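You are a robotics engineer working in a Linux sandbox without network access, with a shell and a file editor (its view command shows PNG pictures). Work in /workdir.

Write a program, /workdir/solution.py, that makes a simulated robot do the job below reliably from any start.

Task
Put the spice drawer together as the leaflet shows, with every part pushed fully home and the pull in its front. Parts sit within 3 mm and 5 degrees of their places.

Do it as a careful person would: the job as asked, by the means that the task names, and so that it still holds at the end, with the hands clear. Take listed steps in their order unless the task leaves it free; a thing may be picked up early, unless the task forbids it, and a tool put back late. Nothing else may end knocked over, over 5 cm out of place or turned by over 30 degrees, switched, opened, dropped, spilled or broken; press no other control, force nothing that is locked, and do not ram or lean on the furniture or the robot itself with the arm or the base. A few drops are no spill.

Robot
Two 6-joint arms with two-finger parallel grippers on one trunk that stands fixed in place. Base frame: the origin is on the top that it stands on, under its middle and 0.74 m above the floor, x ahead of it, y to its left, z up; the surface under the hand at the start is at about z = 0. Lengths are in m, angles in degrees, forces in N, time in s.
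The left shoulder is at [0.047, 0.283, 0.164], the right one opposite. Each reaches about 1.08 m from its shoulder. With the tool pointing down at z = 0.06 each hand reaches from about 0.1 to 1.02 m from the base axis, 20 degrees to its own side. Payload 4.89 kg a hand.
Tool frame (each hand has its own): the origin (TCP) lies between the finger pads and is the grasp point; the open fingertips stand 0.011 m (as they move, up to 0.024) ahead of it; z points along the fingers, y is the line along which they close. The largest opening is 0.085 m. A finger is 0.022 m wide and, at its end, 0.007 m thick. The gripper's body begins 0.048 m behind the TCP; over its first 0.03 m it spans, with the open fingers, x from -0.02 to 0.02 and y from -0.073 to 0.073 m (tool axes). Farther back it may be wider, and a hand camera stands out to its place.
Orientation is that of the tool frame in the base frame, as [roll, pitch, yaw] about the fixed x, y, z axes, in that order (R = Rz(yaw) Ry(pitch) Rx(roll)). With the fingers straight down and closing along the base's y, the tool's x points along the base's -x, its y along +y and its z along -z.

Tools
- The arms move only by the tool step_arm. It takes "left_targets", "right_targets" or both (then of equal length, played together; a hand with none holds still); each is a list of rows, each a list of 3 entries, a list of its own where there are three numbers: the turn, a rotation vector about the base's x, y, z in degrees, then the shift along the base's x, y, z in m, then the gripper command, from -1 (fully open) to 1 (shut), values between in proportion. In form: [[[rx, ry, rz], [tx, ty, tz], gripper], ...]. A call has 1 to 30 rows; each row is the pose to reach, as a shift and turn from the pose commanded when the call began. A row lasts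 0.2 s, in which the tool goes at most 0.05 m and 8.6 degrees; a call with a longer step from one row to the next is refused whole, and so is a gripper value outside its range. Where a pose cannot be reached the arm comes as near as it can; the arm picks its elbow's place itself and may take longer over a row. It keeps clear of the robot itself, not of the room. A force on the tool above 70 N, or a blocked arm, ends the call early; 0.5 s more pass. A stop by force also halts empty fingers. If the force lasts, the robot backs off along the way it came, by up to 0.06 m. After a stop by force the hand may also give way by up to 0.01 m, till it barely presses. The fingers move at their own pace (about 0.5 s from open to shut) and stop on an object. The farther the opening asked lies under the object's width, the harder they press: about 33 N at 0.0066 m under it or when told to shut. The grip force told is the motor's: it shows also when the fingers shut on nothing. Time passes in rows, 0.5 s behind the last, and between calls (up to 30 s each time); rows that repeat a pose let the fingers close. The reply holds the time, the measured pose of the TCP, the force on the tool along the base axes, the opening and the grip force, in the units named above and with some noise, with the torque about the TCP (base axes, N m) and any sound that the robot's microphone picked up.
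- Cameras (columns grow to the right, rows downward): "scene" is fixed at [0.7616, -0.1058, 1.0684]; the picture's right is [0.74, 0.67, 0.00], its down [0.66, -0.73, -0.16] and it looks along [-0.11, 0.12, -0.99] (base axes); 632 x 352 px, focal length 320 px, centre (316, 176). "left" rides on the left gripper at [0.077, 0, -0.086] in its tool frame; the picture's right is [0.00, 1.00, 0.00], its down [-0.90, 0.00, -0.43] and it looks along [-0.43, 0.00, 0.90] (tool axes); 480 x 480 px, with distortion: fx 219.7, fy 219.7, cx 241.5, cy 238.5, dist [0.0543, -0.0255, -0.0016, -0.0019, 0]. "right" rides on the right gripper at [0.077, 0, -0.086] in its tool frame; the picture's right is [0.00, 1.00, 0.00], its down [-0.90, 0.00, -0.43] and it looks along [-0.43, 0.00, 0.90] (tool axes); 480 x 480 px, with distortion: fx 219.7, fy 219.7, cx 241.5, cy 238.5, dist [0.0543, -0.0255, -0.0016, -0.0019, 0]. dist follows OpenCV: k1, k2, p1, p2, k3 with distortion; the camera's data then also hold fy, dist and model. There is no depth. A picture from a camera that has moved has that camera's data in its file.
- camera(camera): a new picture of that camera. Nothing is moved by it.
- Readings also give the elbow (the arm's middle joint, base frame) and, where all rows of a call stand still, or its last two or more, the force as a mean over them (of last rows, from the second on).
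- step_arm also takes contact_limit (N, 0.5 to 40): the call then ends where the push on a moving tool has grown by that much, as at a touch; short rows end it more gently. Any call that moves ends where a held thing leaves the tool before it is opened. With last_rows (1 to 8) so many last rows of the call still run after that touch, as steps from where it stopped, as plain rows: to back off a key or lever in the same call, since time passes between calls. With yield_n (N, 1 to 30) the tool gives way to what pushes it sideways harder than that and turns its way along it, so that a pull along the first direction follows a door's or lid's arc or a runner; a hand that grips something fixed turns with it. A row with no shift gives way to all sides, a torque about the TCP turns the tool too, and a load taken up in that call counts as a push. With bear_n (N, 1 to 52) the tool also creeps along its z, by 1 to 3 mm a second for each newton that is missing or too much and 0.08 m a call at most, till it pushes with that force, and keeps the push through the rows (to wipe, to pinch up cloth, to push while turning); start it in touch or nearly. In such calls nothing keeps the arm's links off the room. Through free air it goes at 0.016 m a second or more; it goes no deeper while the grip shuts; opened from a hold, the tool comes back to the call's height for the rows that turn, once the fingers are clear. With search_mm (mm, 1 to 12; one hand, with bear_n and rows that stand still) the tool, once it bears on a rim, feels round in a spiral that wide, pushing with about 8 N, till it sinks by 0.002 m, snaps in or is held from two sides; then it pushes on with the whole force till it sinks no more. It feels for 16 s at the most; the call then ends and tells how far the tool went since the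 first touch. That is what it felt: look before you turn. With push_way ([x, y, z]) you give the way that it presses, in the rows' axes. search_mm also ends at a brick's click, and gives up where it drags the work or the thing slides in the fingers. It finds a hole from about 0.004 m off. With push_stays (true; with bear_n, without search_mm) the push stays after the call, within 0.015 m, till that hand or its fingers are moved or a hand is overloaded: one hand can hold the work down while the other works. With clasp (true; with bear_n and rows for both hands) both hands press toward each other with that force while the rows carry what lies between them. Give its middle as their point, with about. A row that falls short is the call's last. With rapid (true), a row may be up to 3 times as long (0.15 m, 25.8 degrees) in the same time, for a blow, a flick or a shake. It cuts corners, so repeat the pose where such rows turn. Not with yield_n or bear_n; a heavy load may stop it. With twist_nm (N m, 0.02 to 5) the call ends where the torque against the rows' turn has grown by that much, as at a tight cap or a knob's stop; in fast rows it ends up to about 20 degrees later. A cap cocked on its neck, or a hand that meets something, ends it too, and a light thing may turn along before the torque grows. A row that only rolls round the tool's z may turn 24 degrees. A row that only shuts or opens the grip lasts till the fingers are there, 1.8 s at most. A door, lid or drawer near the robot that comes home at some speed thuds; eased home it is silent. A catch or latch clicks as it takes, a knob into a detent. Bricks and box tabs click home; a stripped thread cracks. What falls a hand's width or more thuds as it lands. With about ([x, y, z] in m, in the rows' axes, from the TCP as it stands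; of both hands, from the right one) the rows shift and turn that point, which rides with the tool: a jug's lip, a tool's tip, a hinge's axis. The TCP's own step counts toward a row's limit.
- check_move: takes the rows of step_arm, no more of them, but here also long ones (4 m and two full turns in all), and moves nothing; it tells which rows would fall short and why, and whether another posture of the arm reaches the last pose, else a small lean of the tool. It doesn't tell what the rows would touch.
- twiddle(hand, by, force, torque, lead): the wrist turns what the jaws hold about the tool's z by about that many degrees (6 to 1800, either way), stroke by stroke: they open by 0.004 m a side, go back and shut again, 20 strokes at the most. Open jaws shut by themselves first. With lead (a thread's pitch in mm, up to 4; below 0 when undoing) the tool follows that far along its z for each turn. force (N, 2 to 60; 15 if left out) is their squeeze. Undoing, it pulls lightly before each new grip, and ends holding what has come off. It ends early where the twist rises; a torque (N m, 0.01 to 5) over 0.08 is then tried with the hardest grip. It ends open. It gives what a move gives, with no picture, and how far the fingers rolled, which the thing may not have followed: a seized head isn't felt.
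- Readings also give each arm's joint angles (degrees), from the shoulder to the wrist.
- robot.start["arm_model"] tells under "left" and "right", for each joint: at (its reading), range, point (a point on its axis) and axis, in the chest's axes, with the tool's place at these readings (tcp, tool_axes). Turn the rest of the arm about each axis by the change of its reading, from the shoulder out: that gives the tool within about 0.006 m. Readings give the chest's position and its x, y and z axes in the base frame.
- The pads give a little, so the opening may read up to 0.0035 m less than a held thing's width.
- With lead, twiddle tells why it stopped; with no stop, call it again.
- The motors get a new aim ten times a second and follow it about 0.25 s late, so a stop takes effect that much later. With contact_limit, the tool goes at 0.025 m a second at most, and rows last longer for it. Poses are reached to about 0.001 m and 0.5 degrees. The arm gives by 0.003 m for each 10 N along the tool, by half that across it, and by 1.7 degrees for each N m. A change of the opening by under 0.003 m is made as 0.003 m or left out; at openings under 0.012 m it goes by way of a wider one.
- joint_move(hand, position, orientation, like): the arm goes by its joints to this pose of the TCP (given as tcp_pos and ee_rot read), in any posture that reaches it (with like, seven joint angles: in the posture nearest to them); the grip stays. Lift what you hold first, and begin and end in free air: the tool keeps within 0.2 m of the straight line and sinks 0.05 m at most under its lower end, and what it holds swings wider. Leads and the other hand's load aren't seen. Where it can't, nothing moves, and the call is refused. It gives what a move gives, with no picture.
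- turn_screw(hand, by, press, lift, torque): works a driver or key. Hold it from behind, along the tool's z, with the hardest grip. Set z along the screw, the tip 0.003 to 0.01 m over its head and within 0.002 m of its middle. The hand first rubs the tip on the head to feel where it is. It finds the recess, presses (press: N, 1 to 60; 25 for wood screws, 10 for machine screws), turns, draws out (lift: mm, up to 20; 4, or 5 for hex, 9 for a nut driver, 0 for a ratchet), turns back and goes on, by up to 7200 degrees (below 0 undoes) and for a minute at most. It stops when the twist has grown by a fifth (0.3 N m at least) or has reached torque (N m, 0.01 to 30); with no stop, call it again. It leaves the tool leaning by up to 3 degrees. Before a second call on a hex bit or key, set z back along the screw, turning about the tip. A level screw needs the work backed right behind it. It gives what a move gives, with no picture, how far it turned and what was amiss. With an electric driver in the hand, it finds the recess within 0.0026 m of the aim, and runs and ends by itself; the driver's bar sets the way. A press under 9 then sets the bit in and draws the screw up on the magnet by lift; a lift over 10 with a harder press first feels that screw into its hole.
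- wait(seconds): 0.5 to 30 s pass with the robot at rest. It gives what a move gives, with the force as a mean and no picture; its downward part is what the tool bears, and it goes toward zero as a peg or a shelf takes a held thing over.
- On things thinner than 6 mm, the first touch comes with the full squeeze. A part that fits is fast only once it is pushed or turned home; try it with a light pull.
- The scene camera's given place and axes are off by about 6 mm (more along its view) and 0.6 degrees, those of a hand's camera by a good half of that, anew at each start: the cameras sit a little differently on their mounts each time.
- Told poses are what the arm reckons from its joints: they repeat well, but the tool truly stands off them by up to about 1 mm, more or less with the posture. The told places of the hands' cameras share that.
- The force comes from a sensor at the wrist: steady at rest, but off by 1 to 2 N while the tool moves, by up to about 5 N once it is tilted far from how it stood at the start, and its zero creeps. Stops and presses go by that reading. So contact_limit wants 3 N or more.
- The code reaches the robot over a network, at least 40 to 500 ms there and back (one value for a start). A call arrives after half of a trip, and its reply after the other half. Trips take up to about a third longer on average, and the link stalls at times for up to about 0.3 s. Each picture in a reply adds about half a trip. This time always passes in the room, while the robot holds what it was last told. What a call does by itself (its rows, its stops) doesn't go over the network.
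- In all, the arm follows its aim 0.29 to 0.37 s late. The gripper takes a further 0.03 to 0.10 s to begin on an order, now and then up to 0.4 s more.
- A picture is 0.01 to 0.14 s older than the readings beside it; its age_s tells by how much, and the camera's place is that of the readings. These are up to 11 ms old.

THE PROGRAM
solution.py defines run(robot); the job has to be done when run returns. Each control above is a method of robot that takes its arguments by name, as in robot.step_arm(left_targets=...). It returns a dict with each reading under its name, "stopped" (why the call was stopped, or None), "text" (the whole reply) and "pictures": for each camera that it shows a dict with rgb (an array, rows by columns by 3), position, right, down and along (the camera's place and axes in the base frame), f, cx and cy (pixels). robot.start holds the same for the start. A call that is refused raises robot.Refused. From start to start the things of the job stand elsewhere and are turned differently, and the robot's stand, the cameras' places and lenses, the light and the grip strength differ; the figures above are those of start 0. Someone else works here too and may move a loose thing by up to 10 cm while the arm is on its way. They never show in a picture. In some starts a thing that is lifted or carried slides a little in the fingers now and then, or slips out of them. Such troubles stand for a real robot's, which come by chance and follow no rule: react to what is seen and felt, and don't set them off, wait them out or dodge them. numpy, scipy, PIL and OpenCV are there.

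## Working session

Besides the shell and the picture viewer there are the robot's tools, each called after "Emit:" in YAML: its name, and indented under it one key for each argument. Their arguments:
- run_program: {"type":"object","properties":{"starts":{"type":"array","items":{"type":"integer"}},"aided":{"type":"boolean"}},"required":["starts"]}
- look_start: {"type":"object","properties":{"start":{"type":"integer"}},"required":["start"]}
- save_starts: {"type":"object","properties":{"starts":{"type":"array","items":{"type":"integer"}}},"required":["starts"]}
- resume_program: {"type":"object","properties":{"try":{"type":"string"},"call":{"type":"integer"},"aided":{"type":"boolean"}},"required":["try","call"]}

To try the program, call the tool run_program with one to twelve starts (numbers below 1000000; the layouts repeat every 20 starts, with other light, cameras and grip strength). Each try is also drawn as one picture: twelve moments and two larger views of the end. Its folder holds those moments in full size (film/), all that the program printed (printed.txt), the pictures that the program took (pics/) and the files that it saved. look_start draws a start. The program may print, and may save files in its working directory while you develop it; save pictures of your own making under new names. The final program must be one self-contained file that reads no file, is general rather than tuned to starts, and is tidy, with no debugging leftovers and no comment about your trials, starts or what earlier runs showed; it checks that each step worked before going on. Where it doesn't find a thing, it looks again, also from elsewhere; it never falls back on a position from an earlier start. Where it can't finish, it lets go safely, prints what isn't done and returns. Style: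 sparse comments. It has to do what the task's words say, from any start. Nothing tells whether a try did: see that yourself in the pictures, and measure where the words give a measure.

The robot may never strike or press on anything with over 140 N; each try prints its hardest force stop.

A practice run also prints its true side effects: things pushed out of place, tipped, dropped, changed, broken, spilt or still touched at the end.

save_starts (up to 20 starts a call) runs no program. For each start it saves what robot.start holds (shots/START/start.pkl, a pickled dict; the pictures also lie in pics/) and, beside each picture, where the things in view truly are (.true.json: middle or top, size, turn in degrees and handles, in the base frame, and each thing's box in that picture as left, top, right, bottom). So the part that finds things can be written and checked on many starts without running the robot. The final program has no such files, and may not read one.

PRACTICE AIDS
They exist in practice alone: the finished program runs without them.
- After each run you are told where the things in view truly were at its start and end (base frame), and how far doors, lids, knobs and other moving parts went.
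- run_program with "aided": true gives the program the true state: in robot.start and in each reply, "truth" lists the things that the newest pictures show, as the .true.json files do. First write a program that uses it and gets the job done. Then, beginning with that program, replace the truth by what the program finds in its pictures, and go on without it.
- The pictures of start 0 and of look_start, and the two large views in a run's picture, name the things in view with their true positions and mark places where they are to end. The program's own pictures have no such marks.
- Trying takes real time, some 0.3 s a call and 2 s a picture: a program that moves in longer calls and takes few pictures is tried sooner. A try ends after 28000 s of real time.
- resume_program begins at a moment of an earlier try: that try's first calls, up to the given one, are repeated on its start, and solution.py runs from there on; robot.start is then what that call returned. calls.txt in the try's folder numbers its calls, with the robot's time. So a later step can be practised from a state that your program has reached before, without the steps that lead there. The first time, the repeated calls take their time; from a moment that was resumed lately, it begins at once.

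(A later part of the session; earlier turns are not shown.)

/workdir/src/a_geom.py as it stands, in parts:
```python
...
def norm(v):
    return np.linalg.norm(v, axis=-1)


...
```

View /workdir/runs/063_start212/film.png

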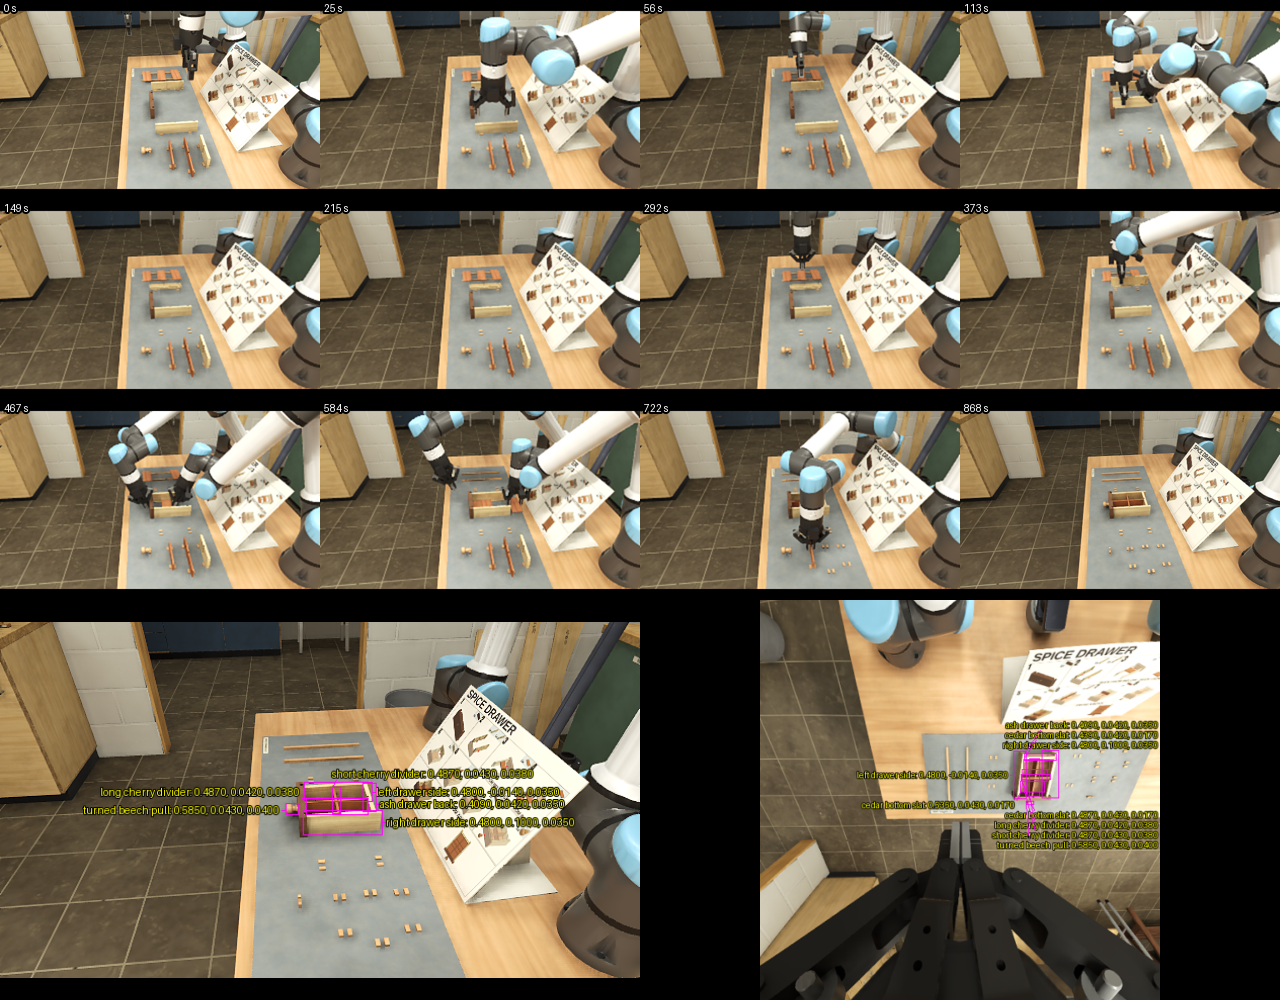

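```bash
cd /workdir; cat > /tmp/ends.py <<'EOF'
import numpy as np
# left, right, slats x3, back, long, short, pull : x, y, z (mm), turn
E = {
212: [(480,-14,35,90),(480,100,35,90),(439,42,17,90),(535,43,17,90),(487,43,17,90),(409,42,35,90),(487,42,38,0),(487,43,38,90),(585,43,40,92)],
213: [(502,43,35,87),(508,158,35,87),(464,102,17,87),(560,98,17,87),(512,100,17,87),(434,103,35,87),(511,99,38,-3),(511,99,38,-93),(610,95,40,88)],
214: [(528,-10,35,88),(532,104,35,88),(537,47,17,88),(585,45,17,88),(489,48,17,88),(459,49,35,88),(537,47,38,-2),(537,47,38,-92),(635,43,40,89)],
215: [(514,-4,35,85),(523,110,35,85),(477,57,17,85),(573,49,17,85),(525,53,17,85),(448,59,35,85),(525,52,38,-5),(525,52,38,-95),(623,44,40,86)],
216: [(520,-19,35,95),(510,94,35,95),(473,33,17,95),(569,42,17,-85),(521,38,17,95),(444,31,35,95),(521,38,38,5),(521,38,38,-85),(619,47,40,95)],
217: [(526,37,35,91),(524,151,35,91),(484,92,17,91),(580,95,17,91),(532,94,17,91),(454,92,35,91),(532,94,38,1),(532,94,38,-89),(630,96,40,92)],
218: [(526,-11,35,89),(528,104,35,89),(486,47,17,89),(582,45,17,89),(534,46,17,89),(456,48,35,89),(534,46,38,179),(533,46,38,-91),(632,44,40,89)],
219: [(531,-162,35,92),(527,-48,35,92),(536,-105,17,-88),(584,-104,17,-88),(488,-107,17,-88),(458,-108,35,92),(535,-105,38,2),(535,-105,38,92),(634,-102,40,92)],
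220: [(534,-12,35,90),(534,102,35,90),(541,45,17,90),(589,45,17,90),(493,45,17,90),(463,45,35,90),(541,45,38,0),(541,46,38,-90),(640,45,40,90)],
221: [(534,-12,35,91),(532,103,35,91),(492,45,17,91),(588,46,17,91),(540,46,17,91),(462,44,35,91),(540,45,38,1),(540,45,38,-89),(638,47,40,93)],
222: [(534,-64,35,93),(529,51,35,92),(490,-9,17,-88),(586,-5,17,-88),(538,-6,17,-88),(461,-10,35,92),(538,-7,38,2),(538,-7,38,-88),(637,-3,40,91)],
223: [(526,-12,35,89),(529,103,35,88),(534,45,17,88),(582,44,17,88),(486,46,17,88),(457,47,35,88),(534,45,38,-2),(534,45,38,-92),(633,42,40,89)],
}
nom = np.array([(-88,-57.25,35),(-88,57.25,35),(-129.75,0,17),(-81.45,0,17),(-33.15,0,17),(-160,0,35),(-82,0,38),(-82,0,38),(16.5,0,41)])
for s, e in E.items():
    e = np.array(e, float); e[2:5] = e[2:5][np.argsort(e[2:5,0])]
    P, Q = nom[:,:2]-nom[:,:2].mean(0), e[:,:2]-e[:,:2].mean(0)
    a = np.arctan2((P[:,0]*Q[:,1]-P[:,1]*Q[:,0]).sum(), (P*Q).sum())
    R = np.array([[np.cos(a),-np.sin(a)],[np.sin(a),np.cos(a)]])
    d = np.c_[Q@R-P, e[:,2]-nom[:,2]]
    t = (e[:,3]-np.degrees(a)+45)%90-45
    print(s, 'drawer turned %5.1f'%np.degrees(a), 'worst miss %.1f mm'%np.linalg.norm(d,axis=1).max(), 'worst turn %.1f'%np.abs(t).max())
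EOF
python3 /tmp/ends.py
python3 - <<'EOF'
import glob
for d in sorted(glob.glob('/workdir/runs/063_*')):
    rows=[l.split() for l in open(d+'/calls.txt')]
    t=[float(r[1]) for r in rows]; k=[r[3] for r in rows]
    # tours: runs of single camera calls; long think gaps
    gaps=[(i+1,t[i],round(t[i]-t[i-1])) for i in range(1,len(t)) if t[i]-t[i-1]>12]
    cams=[i for i in range(1,len(k)-1) if k[i]=='camera' and k[i-1]!='camera' and k[i+1]!='camera']
    tours=[]; run=[cams[0]]
    for c in cams[1:]+[10**6]:
        if c-run[-1]<=4: run.append(c)
        else:
            if len(run)>=5: tours.append((round(t[run[0]]),len(run)))
            run=[c]
    print(d[-3:], 'tours',tours,'handovers',k.count('check_move'),'gaps',gaps)
EOF
```

```text
212 drawer turned   0.3 worst miss 1.0 mm worst turn 1.7
213 drawer turned  -2.7 worst miss 1.0 mm worst turn 0.7
214 drawer turned  -2.0 worst miss 1.1 mm worst turn 1.0
215 drawer turned  -4.8 worst miss 1.1 mm worst turn 0.8
216 drawer turned   5.2 worst miss 1.0 mm worst turn 0.2
217 drawer turned   1.3 worst miss 1.0 mm worst turn 0.7
218 drawer turned  -1.2 worst miss 1.0 mm worst turn 0.2
219 drawer turned   1.9 worst miss 1.0 mm worst turn 0.1
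220 drawer turned  -0.0 worst miss 1.3 mm worst turn 0.0
221 drawer turned   0.9 worst miss 1.0 mm worst turn 2.1
222 drawer turned   2.3 worst miss 1.3 mm worst turn 1.3
223 drawer turned  -1.5 worst miss 1.3 mm worst turn 0.5
212 tours [(27, 9), (156, 8), (258, 8)] handovers 2 gaps [(24, 92.2, 31), (74, 215.2, 24), (110, 315.1, 23)]
213 tours [(25, 9), (400, 8)] handovers 0 gaps [(24, 86.6, 30), (312, 686.8, 14)]
214 tours [(26, 9), (268, 8)] handovers 0 gaps [(24, 90.6, 31)]
215 tours [(26, 9), (242, 8)] handovers 0 gaps [(24, 90.4, 31)]
216 tours [(26, 9), (256, 8)] handovers 0 gaps [(24, 88.6, 32), (324, 713.4, 14)]
217 tours [(26, 9)] handovers 0 gaps [(24, 88.7, 30)]
218 tours [(25, 9)] handovers 0 gaps [(24, 85.5, 30), (224, 492.2, 13)]
219 tours [(27, 9)] handovers 1 gaps [(24, 92.4, 29), (225, 569.4, 17), (292, 759.5, 34)]
220 tours [(25, 9)] handovers 0 gaps [(24, 85.4, 30)]
221 tours [(25, 9)] handovers 0 gaps [(24, 85.7, 30)]
222 tours [(27, 9)] handovers 0 gaps [(24, 93.2, 31)]
223 tours [(27, 9)] handovers 0 gaps [(24, 94.5, 32)]
```

View /workdir/runs/063_start215/film.png

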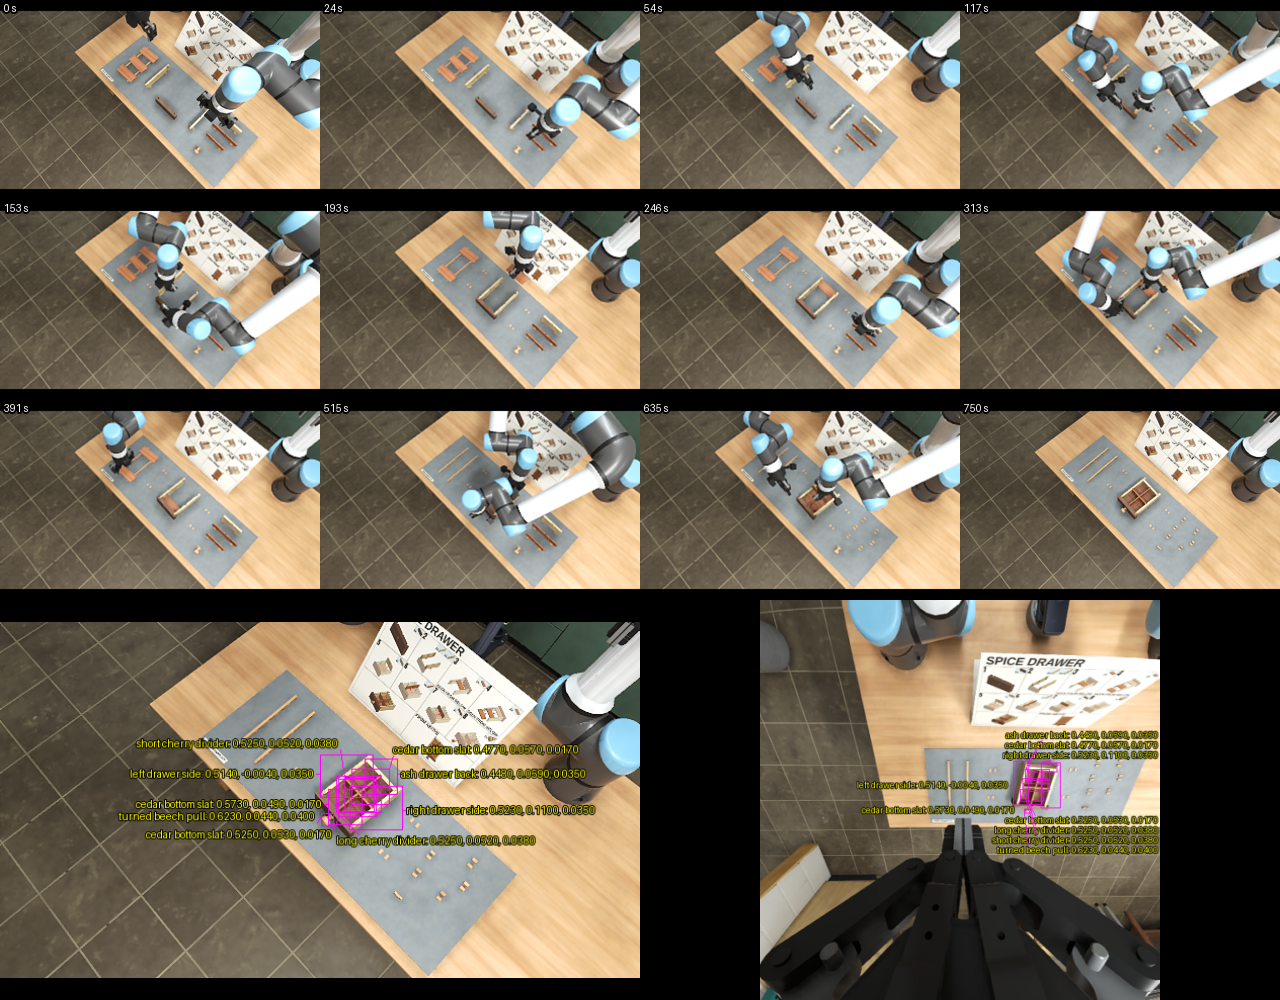

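```bash
cd /workdir; ls runs/063_start213/pics | head -8; cat > /tmp/mont.py <<'EOF'
import sys, glob, os, cv2, numpy as np
def mont(items, out, cols=4, size=330):
    ims=[]
    for f,lab in items:
        im=cv2.resize(cv2.imread(f),(size,size),interpolation=cv2.INTER_AREA)
        cv2.rectangle(im,(0,0),(200,20),(0,0,0),-1)
        cv2.putText(im,lab,(3,15),0,0.5,(255,255,255),1); ims.append(im)
    while len(ims)%cols: ims.append(np.zeros_like(ims[0]))
    cv2.imwrite(out,np.vstack([np.hstack(ims[i:i+cols]) for i in range(0,len(ims),cols)]))
EOF
for s in 212 213 214 215 216 219; do echo $s; ls runs/063_start$s/pics/*.png | xargs -n1 basename | sed 's/.png//;s/_left/L/;s/_right/R/' | tr '\n' ' '; echo; done
```

```text
000_left.json
000_left.png
000_right.json
000_right.png
000_scene.json
000_scene.png
005_left.json
005_left.png
212
000L 000R 000_scene 005L 006R 012L 015L 017L 020L 024R 026R 029R 031R 034R 043L 044R 055L 056R 060R 074L 077L 079L 081L 085R 088R 090R 092R 097L 098R 102R 117L 119L 121L 123L 127R 129R 131R 134R 139L 140R 144R 154L 155R 164L 165R 175L 176R 179L 188L 189R 194L 195R 198L 199R 209L 210R 214R 223L 224R 229L 230R 233L 234R 242L 243R 248L 256L 257R 262L 263R 266L 267R 274L 275R 283R 290L 291R 299L 300R 303R 311L 312R 321L 322R 325R 333L 334R 343L 344R 347R 356L 357R 361L 362R 365L 366R 377L 378R 382L 383R 386L 387R 394L 395R 
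213
000L 000R 000_scene 005L 006R 012L 015L 017L 020L 024R 026R 029R 031R 036L 045L 046R 057L 058R 062R 071L 072R 082L 083R 087L 088R 095L 096R 100R 110L 111R 116L 117R 120L 121R 132L 133R 141R 150L 151R 156L 157R 160L 161R 170L 171R 175R 184L 185R 189L 190R 194L 195R 197L 198R 201L 202R 205L 206R 212L 215L 217L 219L 222R 224R 227R 229R 233L 234R 238L 239R 245L 246R 250R 259L 260R 265L 266R 269L 270R 277L 278R 283L 290L 291R 299L 300R 304L 312L 313R 322L 323R 326L 337L 339L 341L 343L 349R 351R 353R 355R 359L 360R 364L 371L 372R 382L 383R 386L 394L 395R 400L 401R 404L 405R 415L 416R 421L 422R 
214
000L 000R 000_scene 005L 006R 012L 015L 017L 020L 024R 026R 029R 031R 036L 045L 046R 057L 058R 062R 071L 072R 082L 084R 088R 098L 099R 104L 105R 108L 109R 120L 121R 125L 126R 129L 132L 134L 136L 140R 142R 144R 146R 151L 152R 156R 165L 166R 170L 171R 175L 176R 185L 186R 189R 198L 199R 204L 205R 208L 209R 217L 218R 222L 230L 231R 238L 239R 244L 251L 252R 262L 263R 266L 274L 275R 285L 286R 289L 298L 299R 303L 304R 307L 308R 316L 317R 321L 322R 325L 326R 333L 334R 
215
000L 000R 000_scene 005L 006R 012L 015L 017L 020L 024R 026R 029R 031R 036L 045L 046R 057L 058R 062R 071L 072R 082L 083R 088R 098L 099R 104L 105R 108L 109R 116L 119L 121L 123L 127R 129R 131R 133R 138L 139R 148L 149R 158L 159R 163L 164R 171L 172R 175L 176R 183L 184R 188R 197L 198R 202L 203R 206L 207R 216L 217R 221R 229L 230R 235L 236R 239L 240R 248L 249R 253L 261L 262R 269L 270R 274L 282L 283R 293L 294R 297L 305L 306R 315L 316R 319L 328L 329R 333L 334R 337L 338R 349L 350R 354L 355R 
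216
000L 000R 000_scene 005L 006R 012L 015L 017L 020L 024R 026R 029R 031R 036L 045L 046R 055L 056R 067L 068R 074R 083L 084R 094L 095R 099R 109L 110R 115L 116R 133L 135L 138L 140L 143R 146R 148R 150R 155L 156R 159R 169L 170R 174L 175R 179L 180R 186L 187R 196L 197R 205L 206R 212L 213R 217R 225L 226R 231L 232R 235L 236R 243L 244R 251L 252R 260R 268L 270R 274L 275R 278L 279R 287L 288R 295L 303L 304R 311L 312R 315L 323L 324R 333L 334R 338L 348L 350L 352L 355L 360R 362R 364R 366R 371L 372R 375L 382L 383R 393L 394R 397L 406L 407R 411L 412R 415L 416R 426L 427R 432L 433R 436L 437R 443L 444R 
219
000L 000R 000_scene 005L 006R 012L 015L 017L 020L 024R 026R 029R 032R 037L 046L 047R 053L 054R 065L 066R 070L 079L 080R 086L 087R 101L 102R 106R 116L 117R 122L 123R 126L 127R 138L 139R 147R 157L 158R 162L 163R 167L 168R 176L 177R 181R 190L 191R 196L 197R 200L 201R 209L 210R 214L 222L 223R 231L 232R 235L 246L 248L 250L 252L 258R 260R 262R 264R 269L 270R 273L 283L 284R 293L 294R 303L 304R 307L 318L 320L 322L 324L 330R 332R 334R 336R 341L 342R 345L 352L 353R 363L 364R 367L 376L 377R 381L 382R 385L 386R 396L 397R 402L 403R 406L 407R 413L 414R 
```

```bash
cd /workdir; cat > /tmp/t.py <<'EOF'
import sys, glob, os, re
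sys.path.insert(0,'/tmp')
from mont import mont
items=[]
for d in sorted(glob.glob('/workdir/runs/063_*')):
    fs=[f for f in sorted(glob.glob(d+'/pics/*.png')) if 'scene' not in f]
    s=''.join('L' if 'left' in f else 'R' for f in fs)
    st=[m.end()-8 for m in re.finditer('L{4,}R{4}',s)][1:]
    print(d[-3:], [os.path.basename(fs[i]) for i in st])
    for i in st:
        for j in (i-3,i-2,i-1,i+2,i+6):
            items.append((fs[j], d[-3:]+' '+os.path.basename(fs[j])[:-4]))
for k in range(0,len(items),20):
    mont(items[k:k+20], f'/workdir/v/rec063_{k//20}.png', 5, 340)
print(len(items))
EOF
python3 /tmp/t.py
```

```text
212 ['074_left.png', '117_left.png']
213 ['212_left.png', '337_left.png']
214 ['129_left.png']
215 ['116_left.png']
216 ['133_left.png', '348_left.png']
217 []
218 ['242_left.png']
219 ['246_left.png', '318_left.png']
220 []
221 []
222 []
223 []
55
```

View /workdir/v/rec063_0.png

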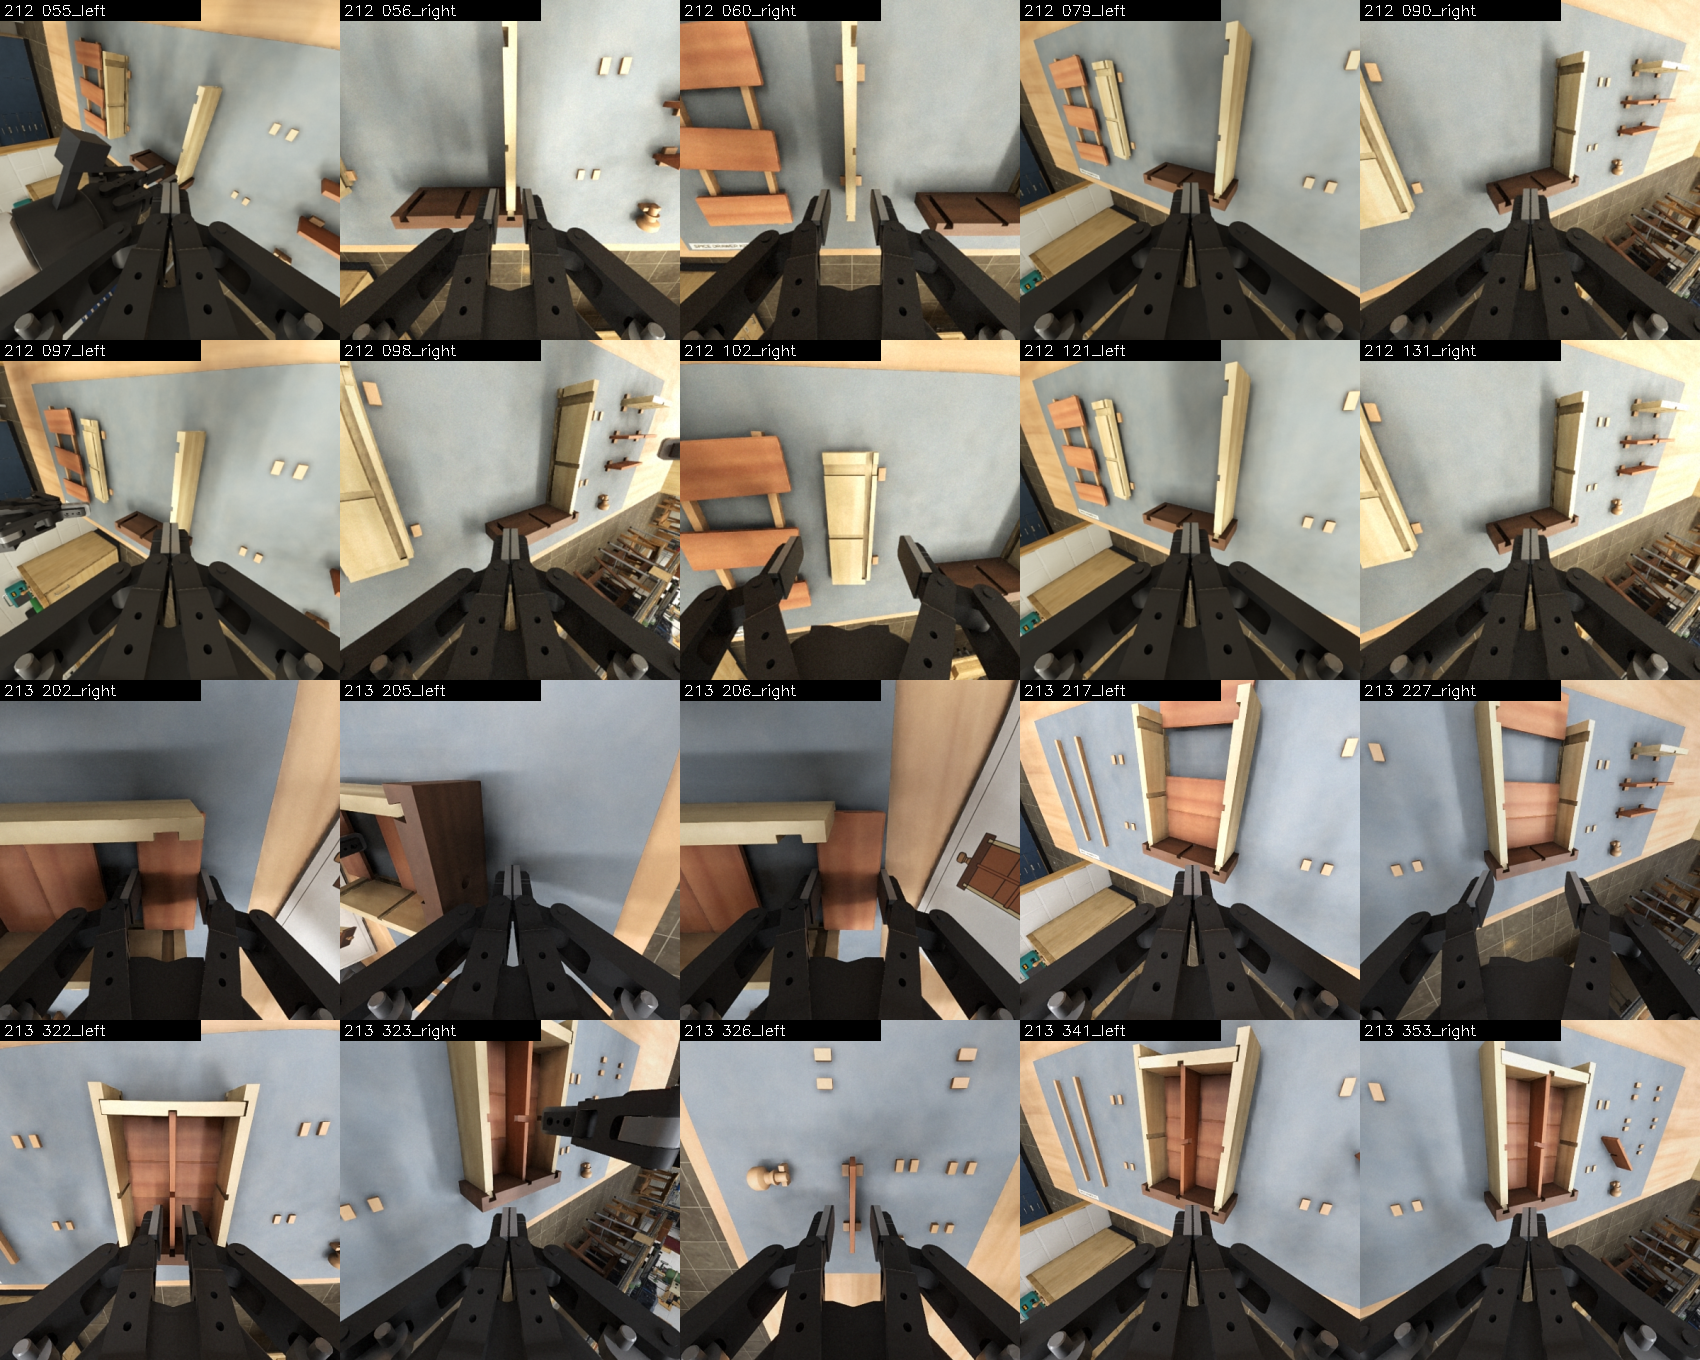

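View /workdir/v/rec063_1.png

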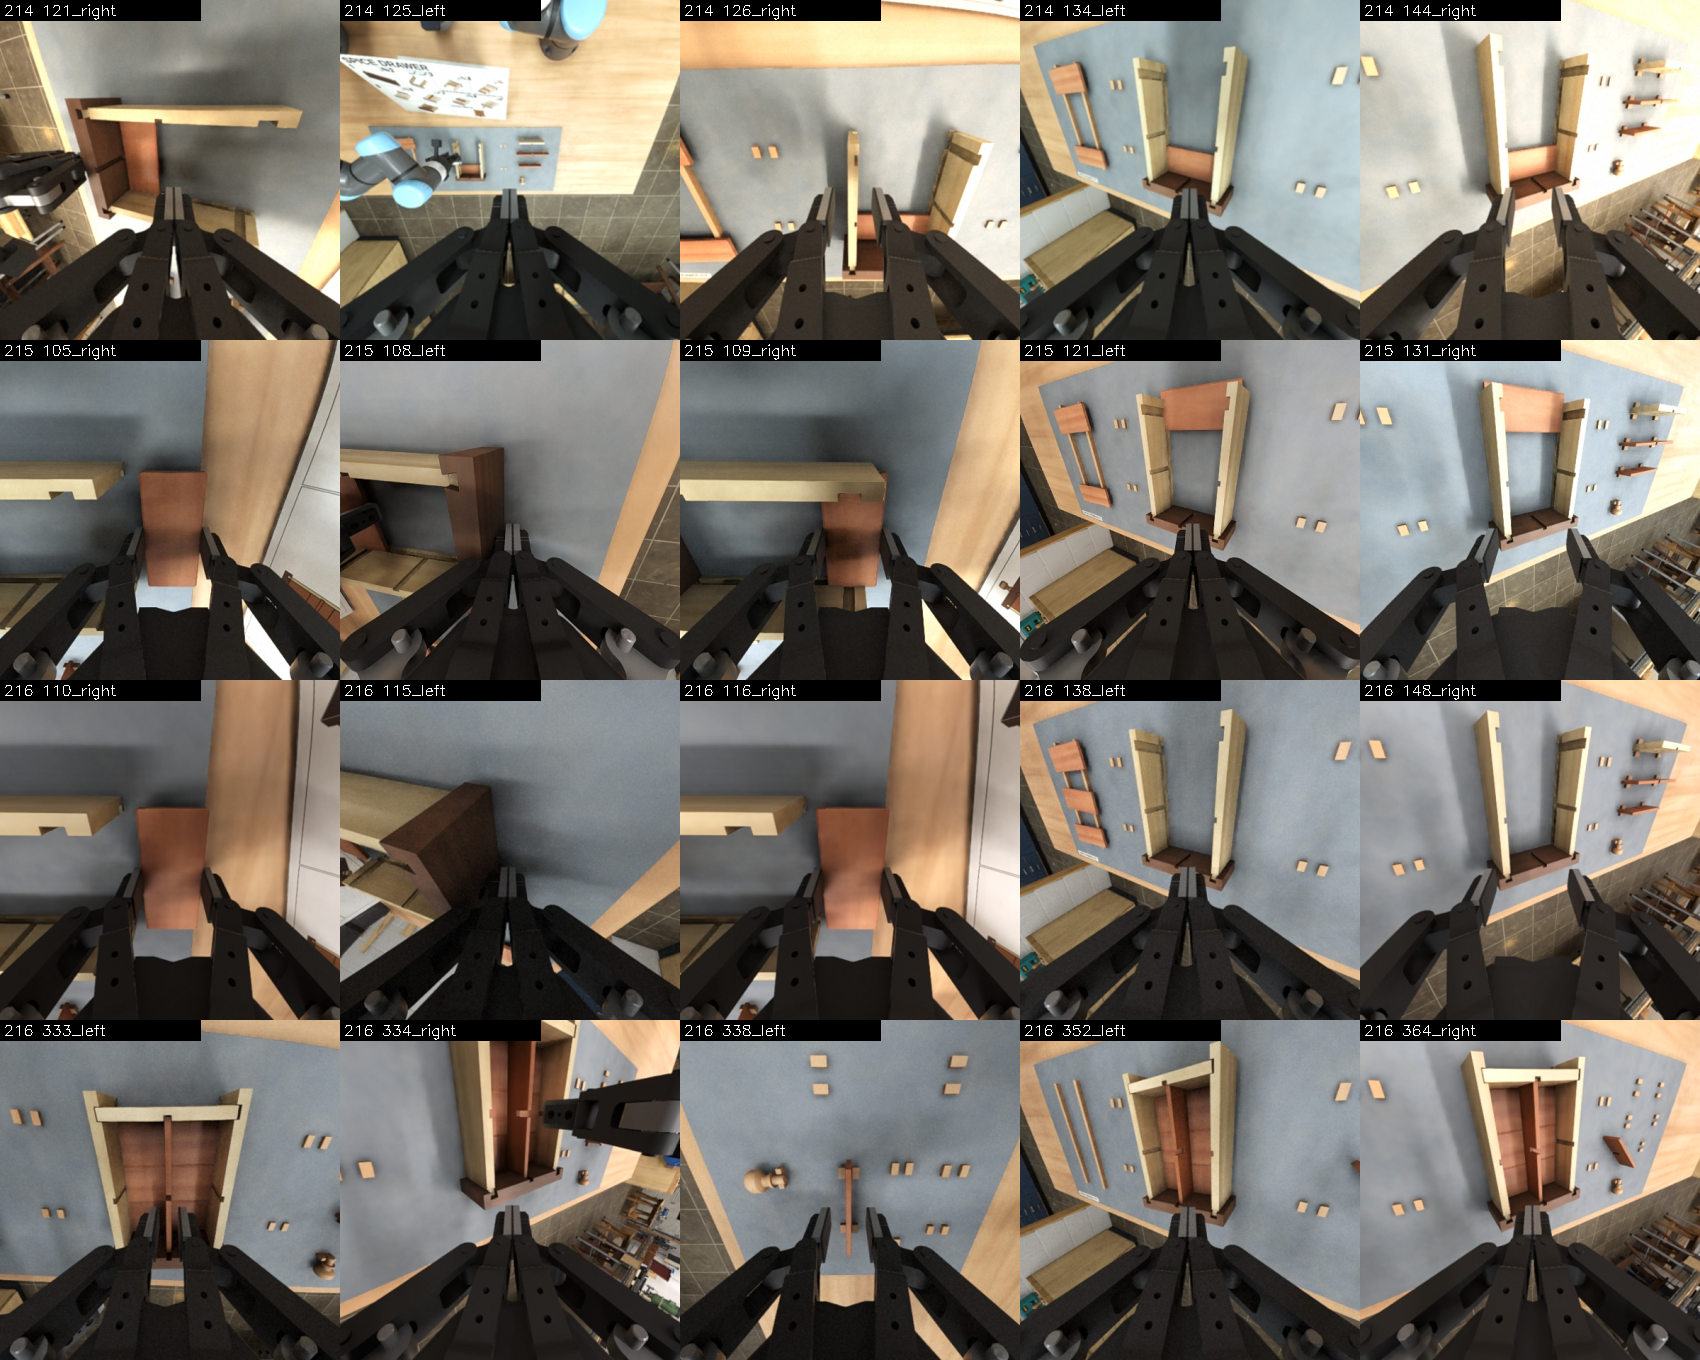

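View /workdir/v/rec063_2.png

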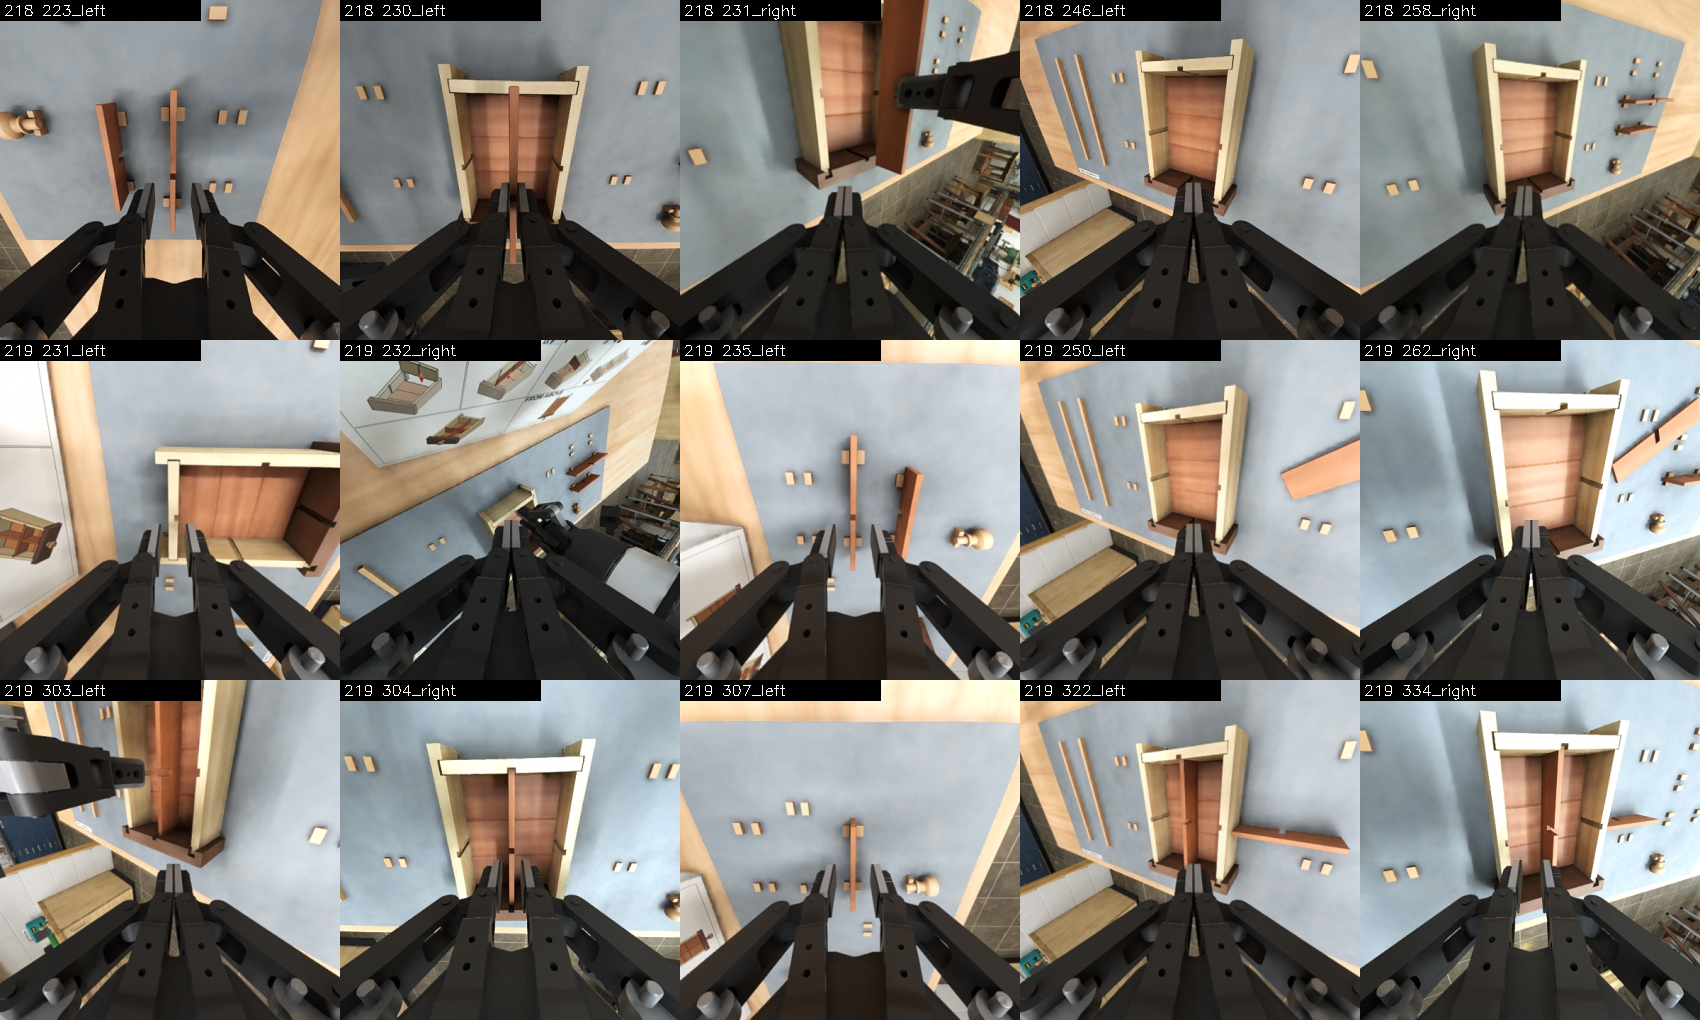

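```bash
cd /workdir; cat dev/mk.sh; cat dev/e6.py; cat dev/hooks.py | head -150; python3 - <<'EOF'
import glob, re, os
for d in sorted(glob.glob('/workdir/runs/057_*')):
    fs=[f for f in sorted(glob.glob(d+'/pics/*.png')) if 'scene' not in f]
    s=''.join('L' if 'left' in f else 'R' for f in fs)
    print(d[-3:], len(re.findall('L{4,}R{4}',s))-1, end='; ')
EOF
```

```text
#!/bin/bash
# mk.sh [experiment] [resume state]
cd /workdir; cat src/*.py dev/dbg.py dev/hooks.py dev/${1:-e6}.py > solution.py
if [ -n "$2" ]; then echo "RESUME='/workdir/$2'" >> solution.py; else echo "RESUME=None" >> solution.py; fi
python3 -m py_compile solution.py

def run(robot):
    j=make_job(robot,RESUME)
    try:
        if not RESUME: j.calibrate(); j.persist(j.survey); log('board',p6(j.board.T),'leaflet',p6(j.leaflet.T),[p6(a.seat.T) for a in j.arms])
        for p in j.parts[1:]:
            if p.parent is not j.front: j.persist(j.install,p)
        j.persist(j.finish)
        print('done',np.array(list(j.spread(BACK_DADO).values())))
    except Trouble: save(j,'s%03d'%CALLS[0]); j.rig.robot.camera(camera='scene')
    try: j.persist(j.clear_hands)
    except Trouble: pass

LOG=open('log.txt','w'); CALLS=[0]; JOB=[None]; NV=[0]
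def log(*a,show=False):
    j=JOB[0]; line='%4d %5.0f '%(CALLS[0],j.rig.state['clock'] if j else 0)+' '.join(map(str,a))
    LOG.write(line+'\n'); LOG.flush()
    if show: print(line)
LAST={}
def truth(out):
    for t in out.get('truth') or []:
        c=1000*np.array(t['centre']); seen=LAST.setdefault(t['name'],[])
        if seen and min(norm(c-o) for o in seen[-9:])>6 and 'board' not in t['name']: log('TRUE',t['name'],c,'yaw',t['yaw'],'tilt',t['tilt'])
        if not seen or min(norm(c-o) for o in seen[-9:])>3: seen.append(c)
class Counting:
    def __init__(s,r): s.r=r; s.start=r.start; s.Refused=r.Refused; s.shots={}; truth(r.start)
    def __getattr__(s,k):
        f=getattr(s.r,k)
        def g(**kw):
            CALLS[0]+=1; out=f(**kw)
            if k=='camera': s.shots[kw['camera']]=out['pictures'][kw['camera']]
            truth(out)
            return out
        return g
def hook(cls,name):
    def deco(f):
        old=getattr(cls,name); setattr(cls,name,lambda self,*a,**k:f(old,self,*a,**k))
    return deco
@hook(Arm,'play')
def _(old,a,poses,**o):
    try: return old(a,poses,**o)
    finally:
        j=JOB[0]; s=''
        if j and j.easel is not None and len(poses)>2:
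            c=[min((j.easel.query(np.linspace(p,q,40))[0].min()-r,k) for k,(p,q,r) in enumerate(a.posture(T)[2])) for T in poses]
            k=int(np.argmin([x[0] for x in c]))
            if c[k][0]<3: log('NEAR leaflet %.0f link %d row %d/%d (end %.0f)'%(*c[k],k+1,len(poses),c[-1][0]),p6(poses[k]))
        if a.held and j: s=' part '+str(p6(inv(j.front.T@a.held.home)@a.held.pose()))
        log('  ',a.name[0],len(poses),o or '','at',a.pose[:3,3],'lag',a.pose[:3,3]-a.aim[:3,3],'F',a.force,'M',a.torque,'w %.1f'%a.width,s,*extra(a.rig))
@hook(Rig,'views')
def _(old,rig,*c,**k):
    vs=old(rig,*c,**k); j=JOB[0]
    if j and j.easel is not None:
        NV[0]+=1
        pickle.dump((job_state(j),{v.arm.name if v.arm else 'scene':rig.robot.shots.get(v.arm.name if v.arm else 'scene') for v in vs}),open('v%03d.pkl'%NV[0],'wb'))
    return vs
@hook(Bench,'refine')
def _(old,j,views,wanted,*a,**k):
    met=old(j,views,wanted,*a,**k)
    if a and a[0][0]==6: return met
    for v in views: overlay(v,j.known,'v%03d_%s'%(NV[0],v.arm.name))
    log('look',NV[0],' | '.join('%s %.2f/%d'%(p.name,*q) for p,q in met.items()))
    for p in wanted:
        log('      ',p.name,p6(inv(j.board.T)@p.T) if p.parent is None else p6(inv(p.home)@p.T) if p.parent is j.front else ('in hand',p6(p.T@p.grasp)))
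    return met
_search=search
def search(views,part,*a,**k):
    r=_search(views,part,*a,**k); log('search',part.name,'%.2f'%r,p6(inv(JOB[0].board.T)@part.T),'mid',part.middle); return r
_init=Trouble.__init__
def _t(self,*a): _init(self,*a); log('TROUBLE',*a,show=not isinstance(a[0],Exception))
Trouble.__init__=_t
def save(j,name):
    pickle.dump(job_state(j),open(name+'.pkl','wb')); log('SAVED',name)
@hook(Job,'install')
def _(old,j,part,attempt):
    save(j,'s%03d'%CALLS[0]); log('INSTALL',part.name,attempt); old(j,part,attempt)
@hook(Job,'finish')
def _(old,j,attempt):
    save(j,'s%03d'%CALLS[0]); log('INSTALL finish',attempt); old(j,attempt)
@hook(Job,'choose')
def _(old,j,part):
    w=old(j,part); log('CHOOSE',part.name,w[0].name,p6(w[1]),w[2],w[3],w[4] is not None,'strain %.0f'%w[0].strain(part.T@w[1],j.easel)); return w
@hook(Job,'shove')
def _(old,j,part):
    log('SHOVE',part.name); old(j,part)
def make_job(robot,resume=None):
    robot=Counting(robot)
    if resume:
        j=blank_job(); set_state(j,pickle.load(open(resume,'rb'))); j.rig.robot=robot; j.rig.state=robot.start
        CALLS[0]=int(resume[-7:-4])
    else: j=Job(robot)
    JOB[0]=j; return j
def _persist(self,step,*arguments):
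    for attempt in range(ATTEMPTS):
        try: return step(*arguments,attempt)
        except (Trouble,self.rig.robot.Refused,ValueError) as trouble:
            reason=trouble
            if not isinstance(trouble,Trouble): log('EXCEPTION',traceback.format_exc()[-700:].replace('\n',' | '),show=True)
    raise Trouble(reason)
Job.persist=_persist
200 0; 201 0; 202 0; 203 8; 204 0; 205 0; 206 0; 207 0; 208 1; 209 0; 210 0; 211 0; 
```

```bash
cd /workdir; dev/mk.sh e6; diff <(cat bak/solution_057.py) bak/solution_063.py | grep -c '^[<>]'
```

```text
151
```

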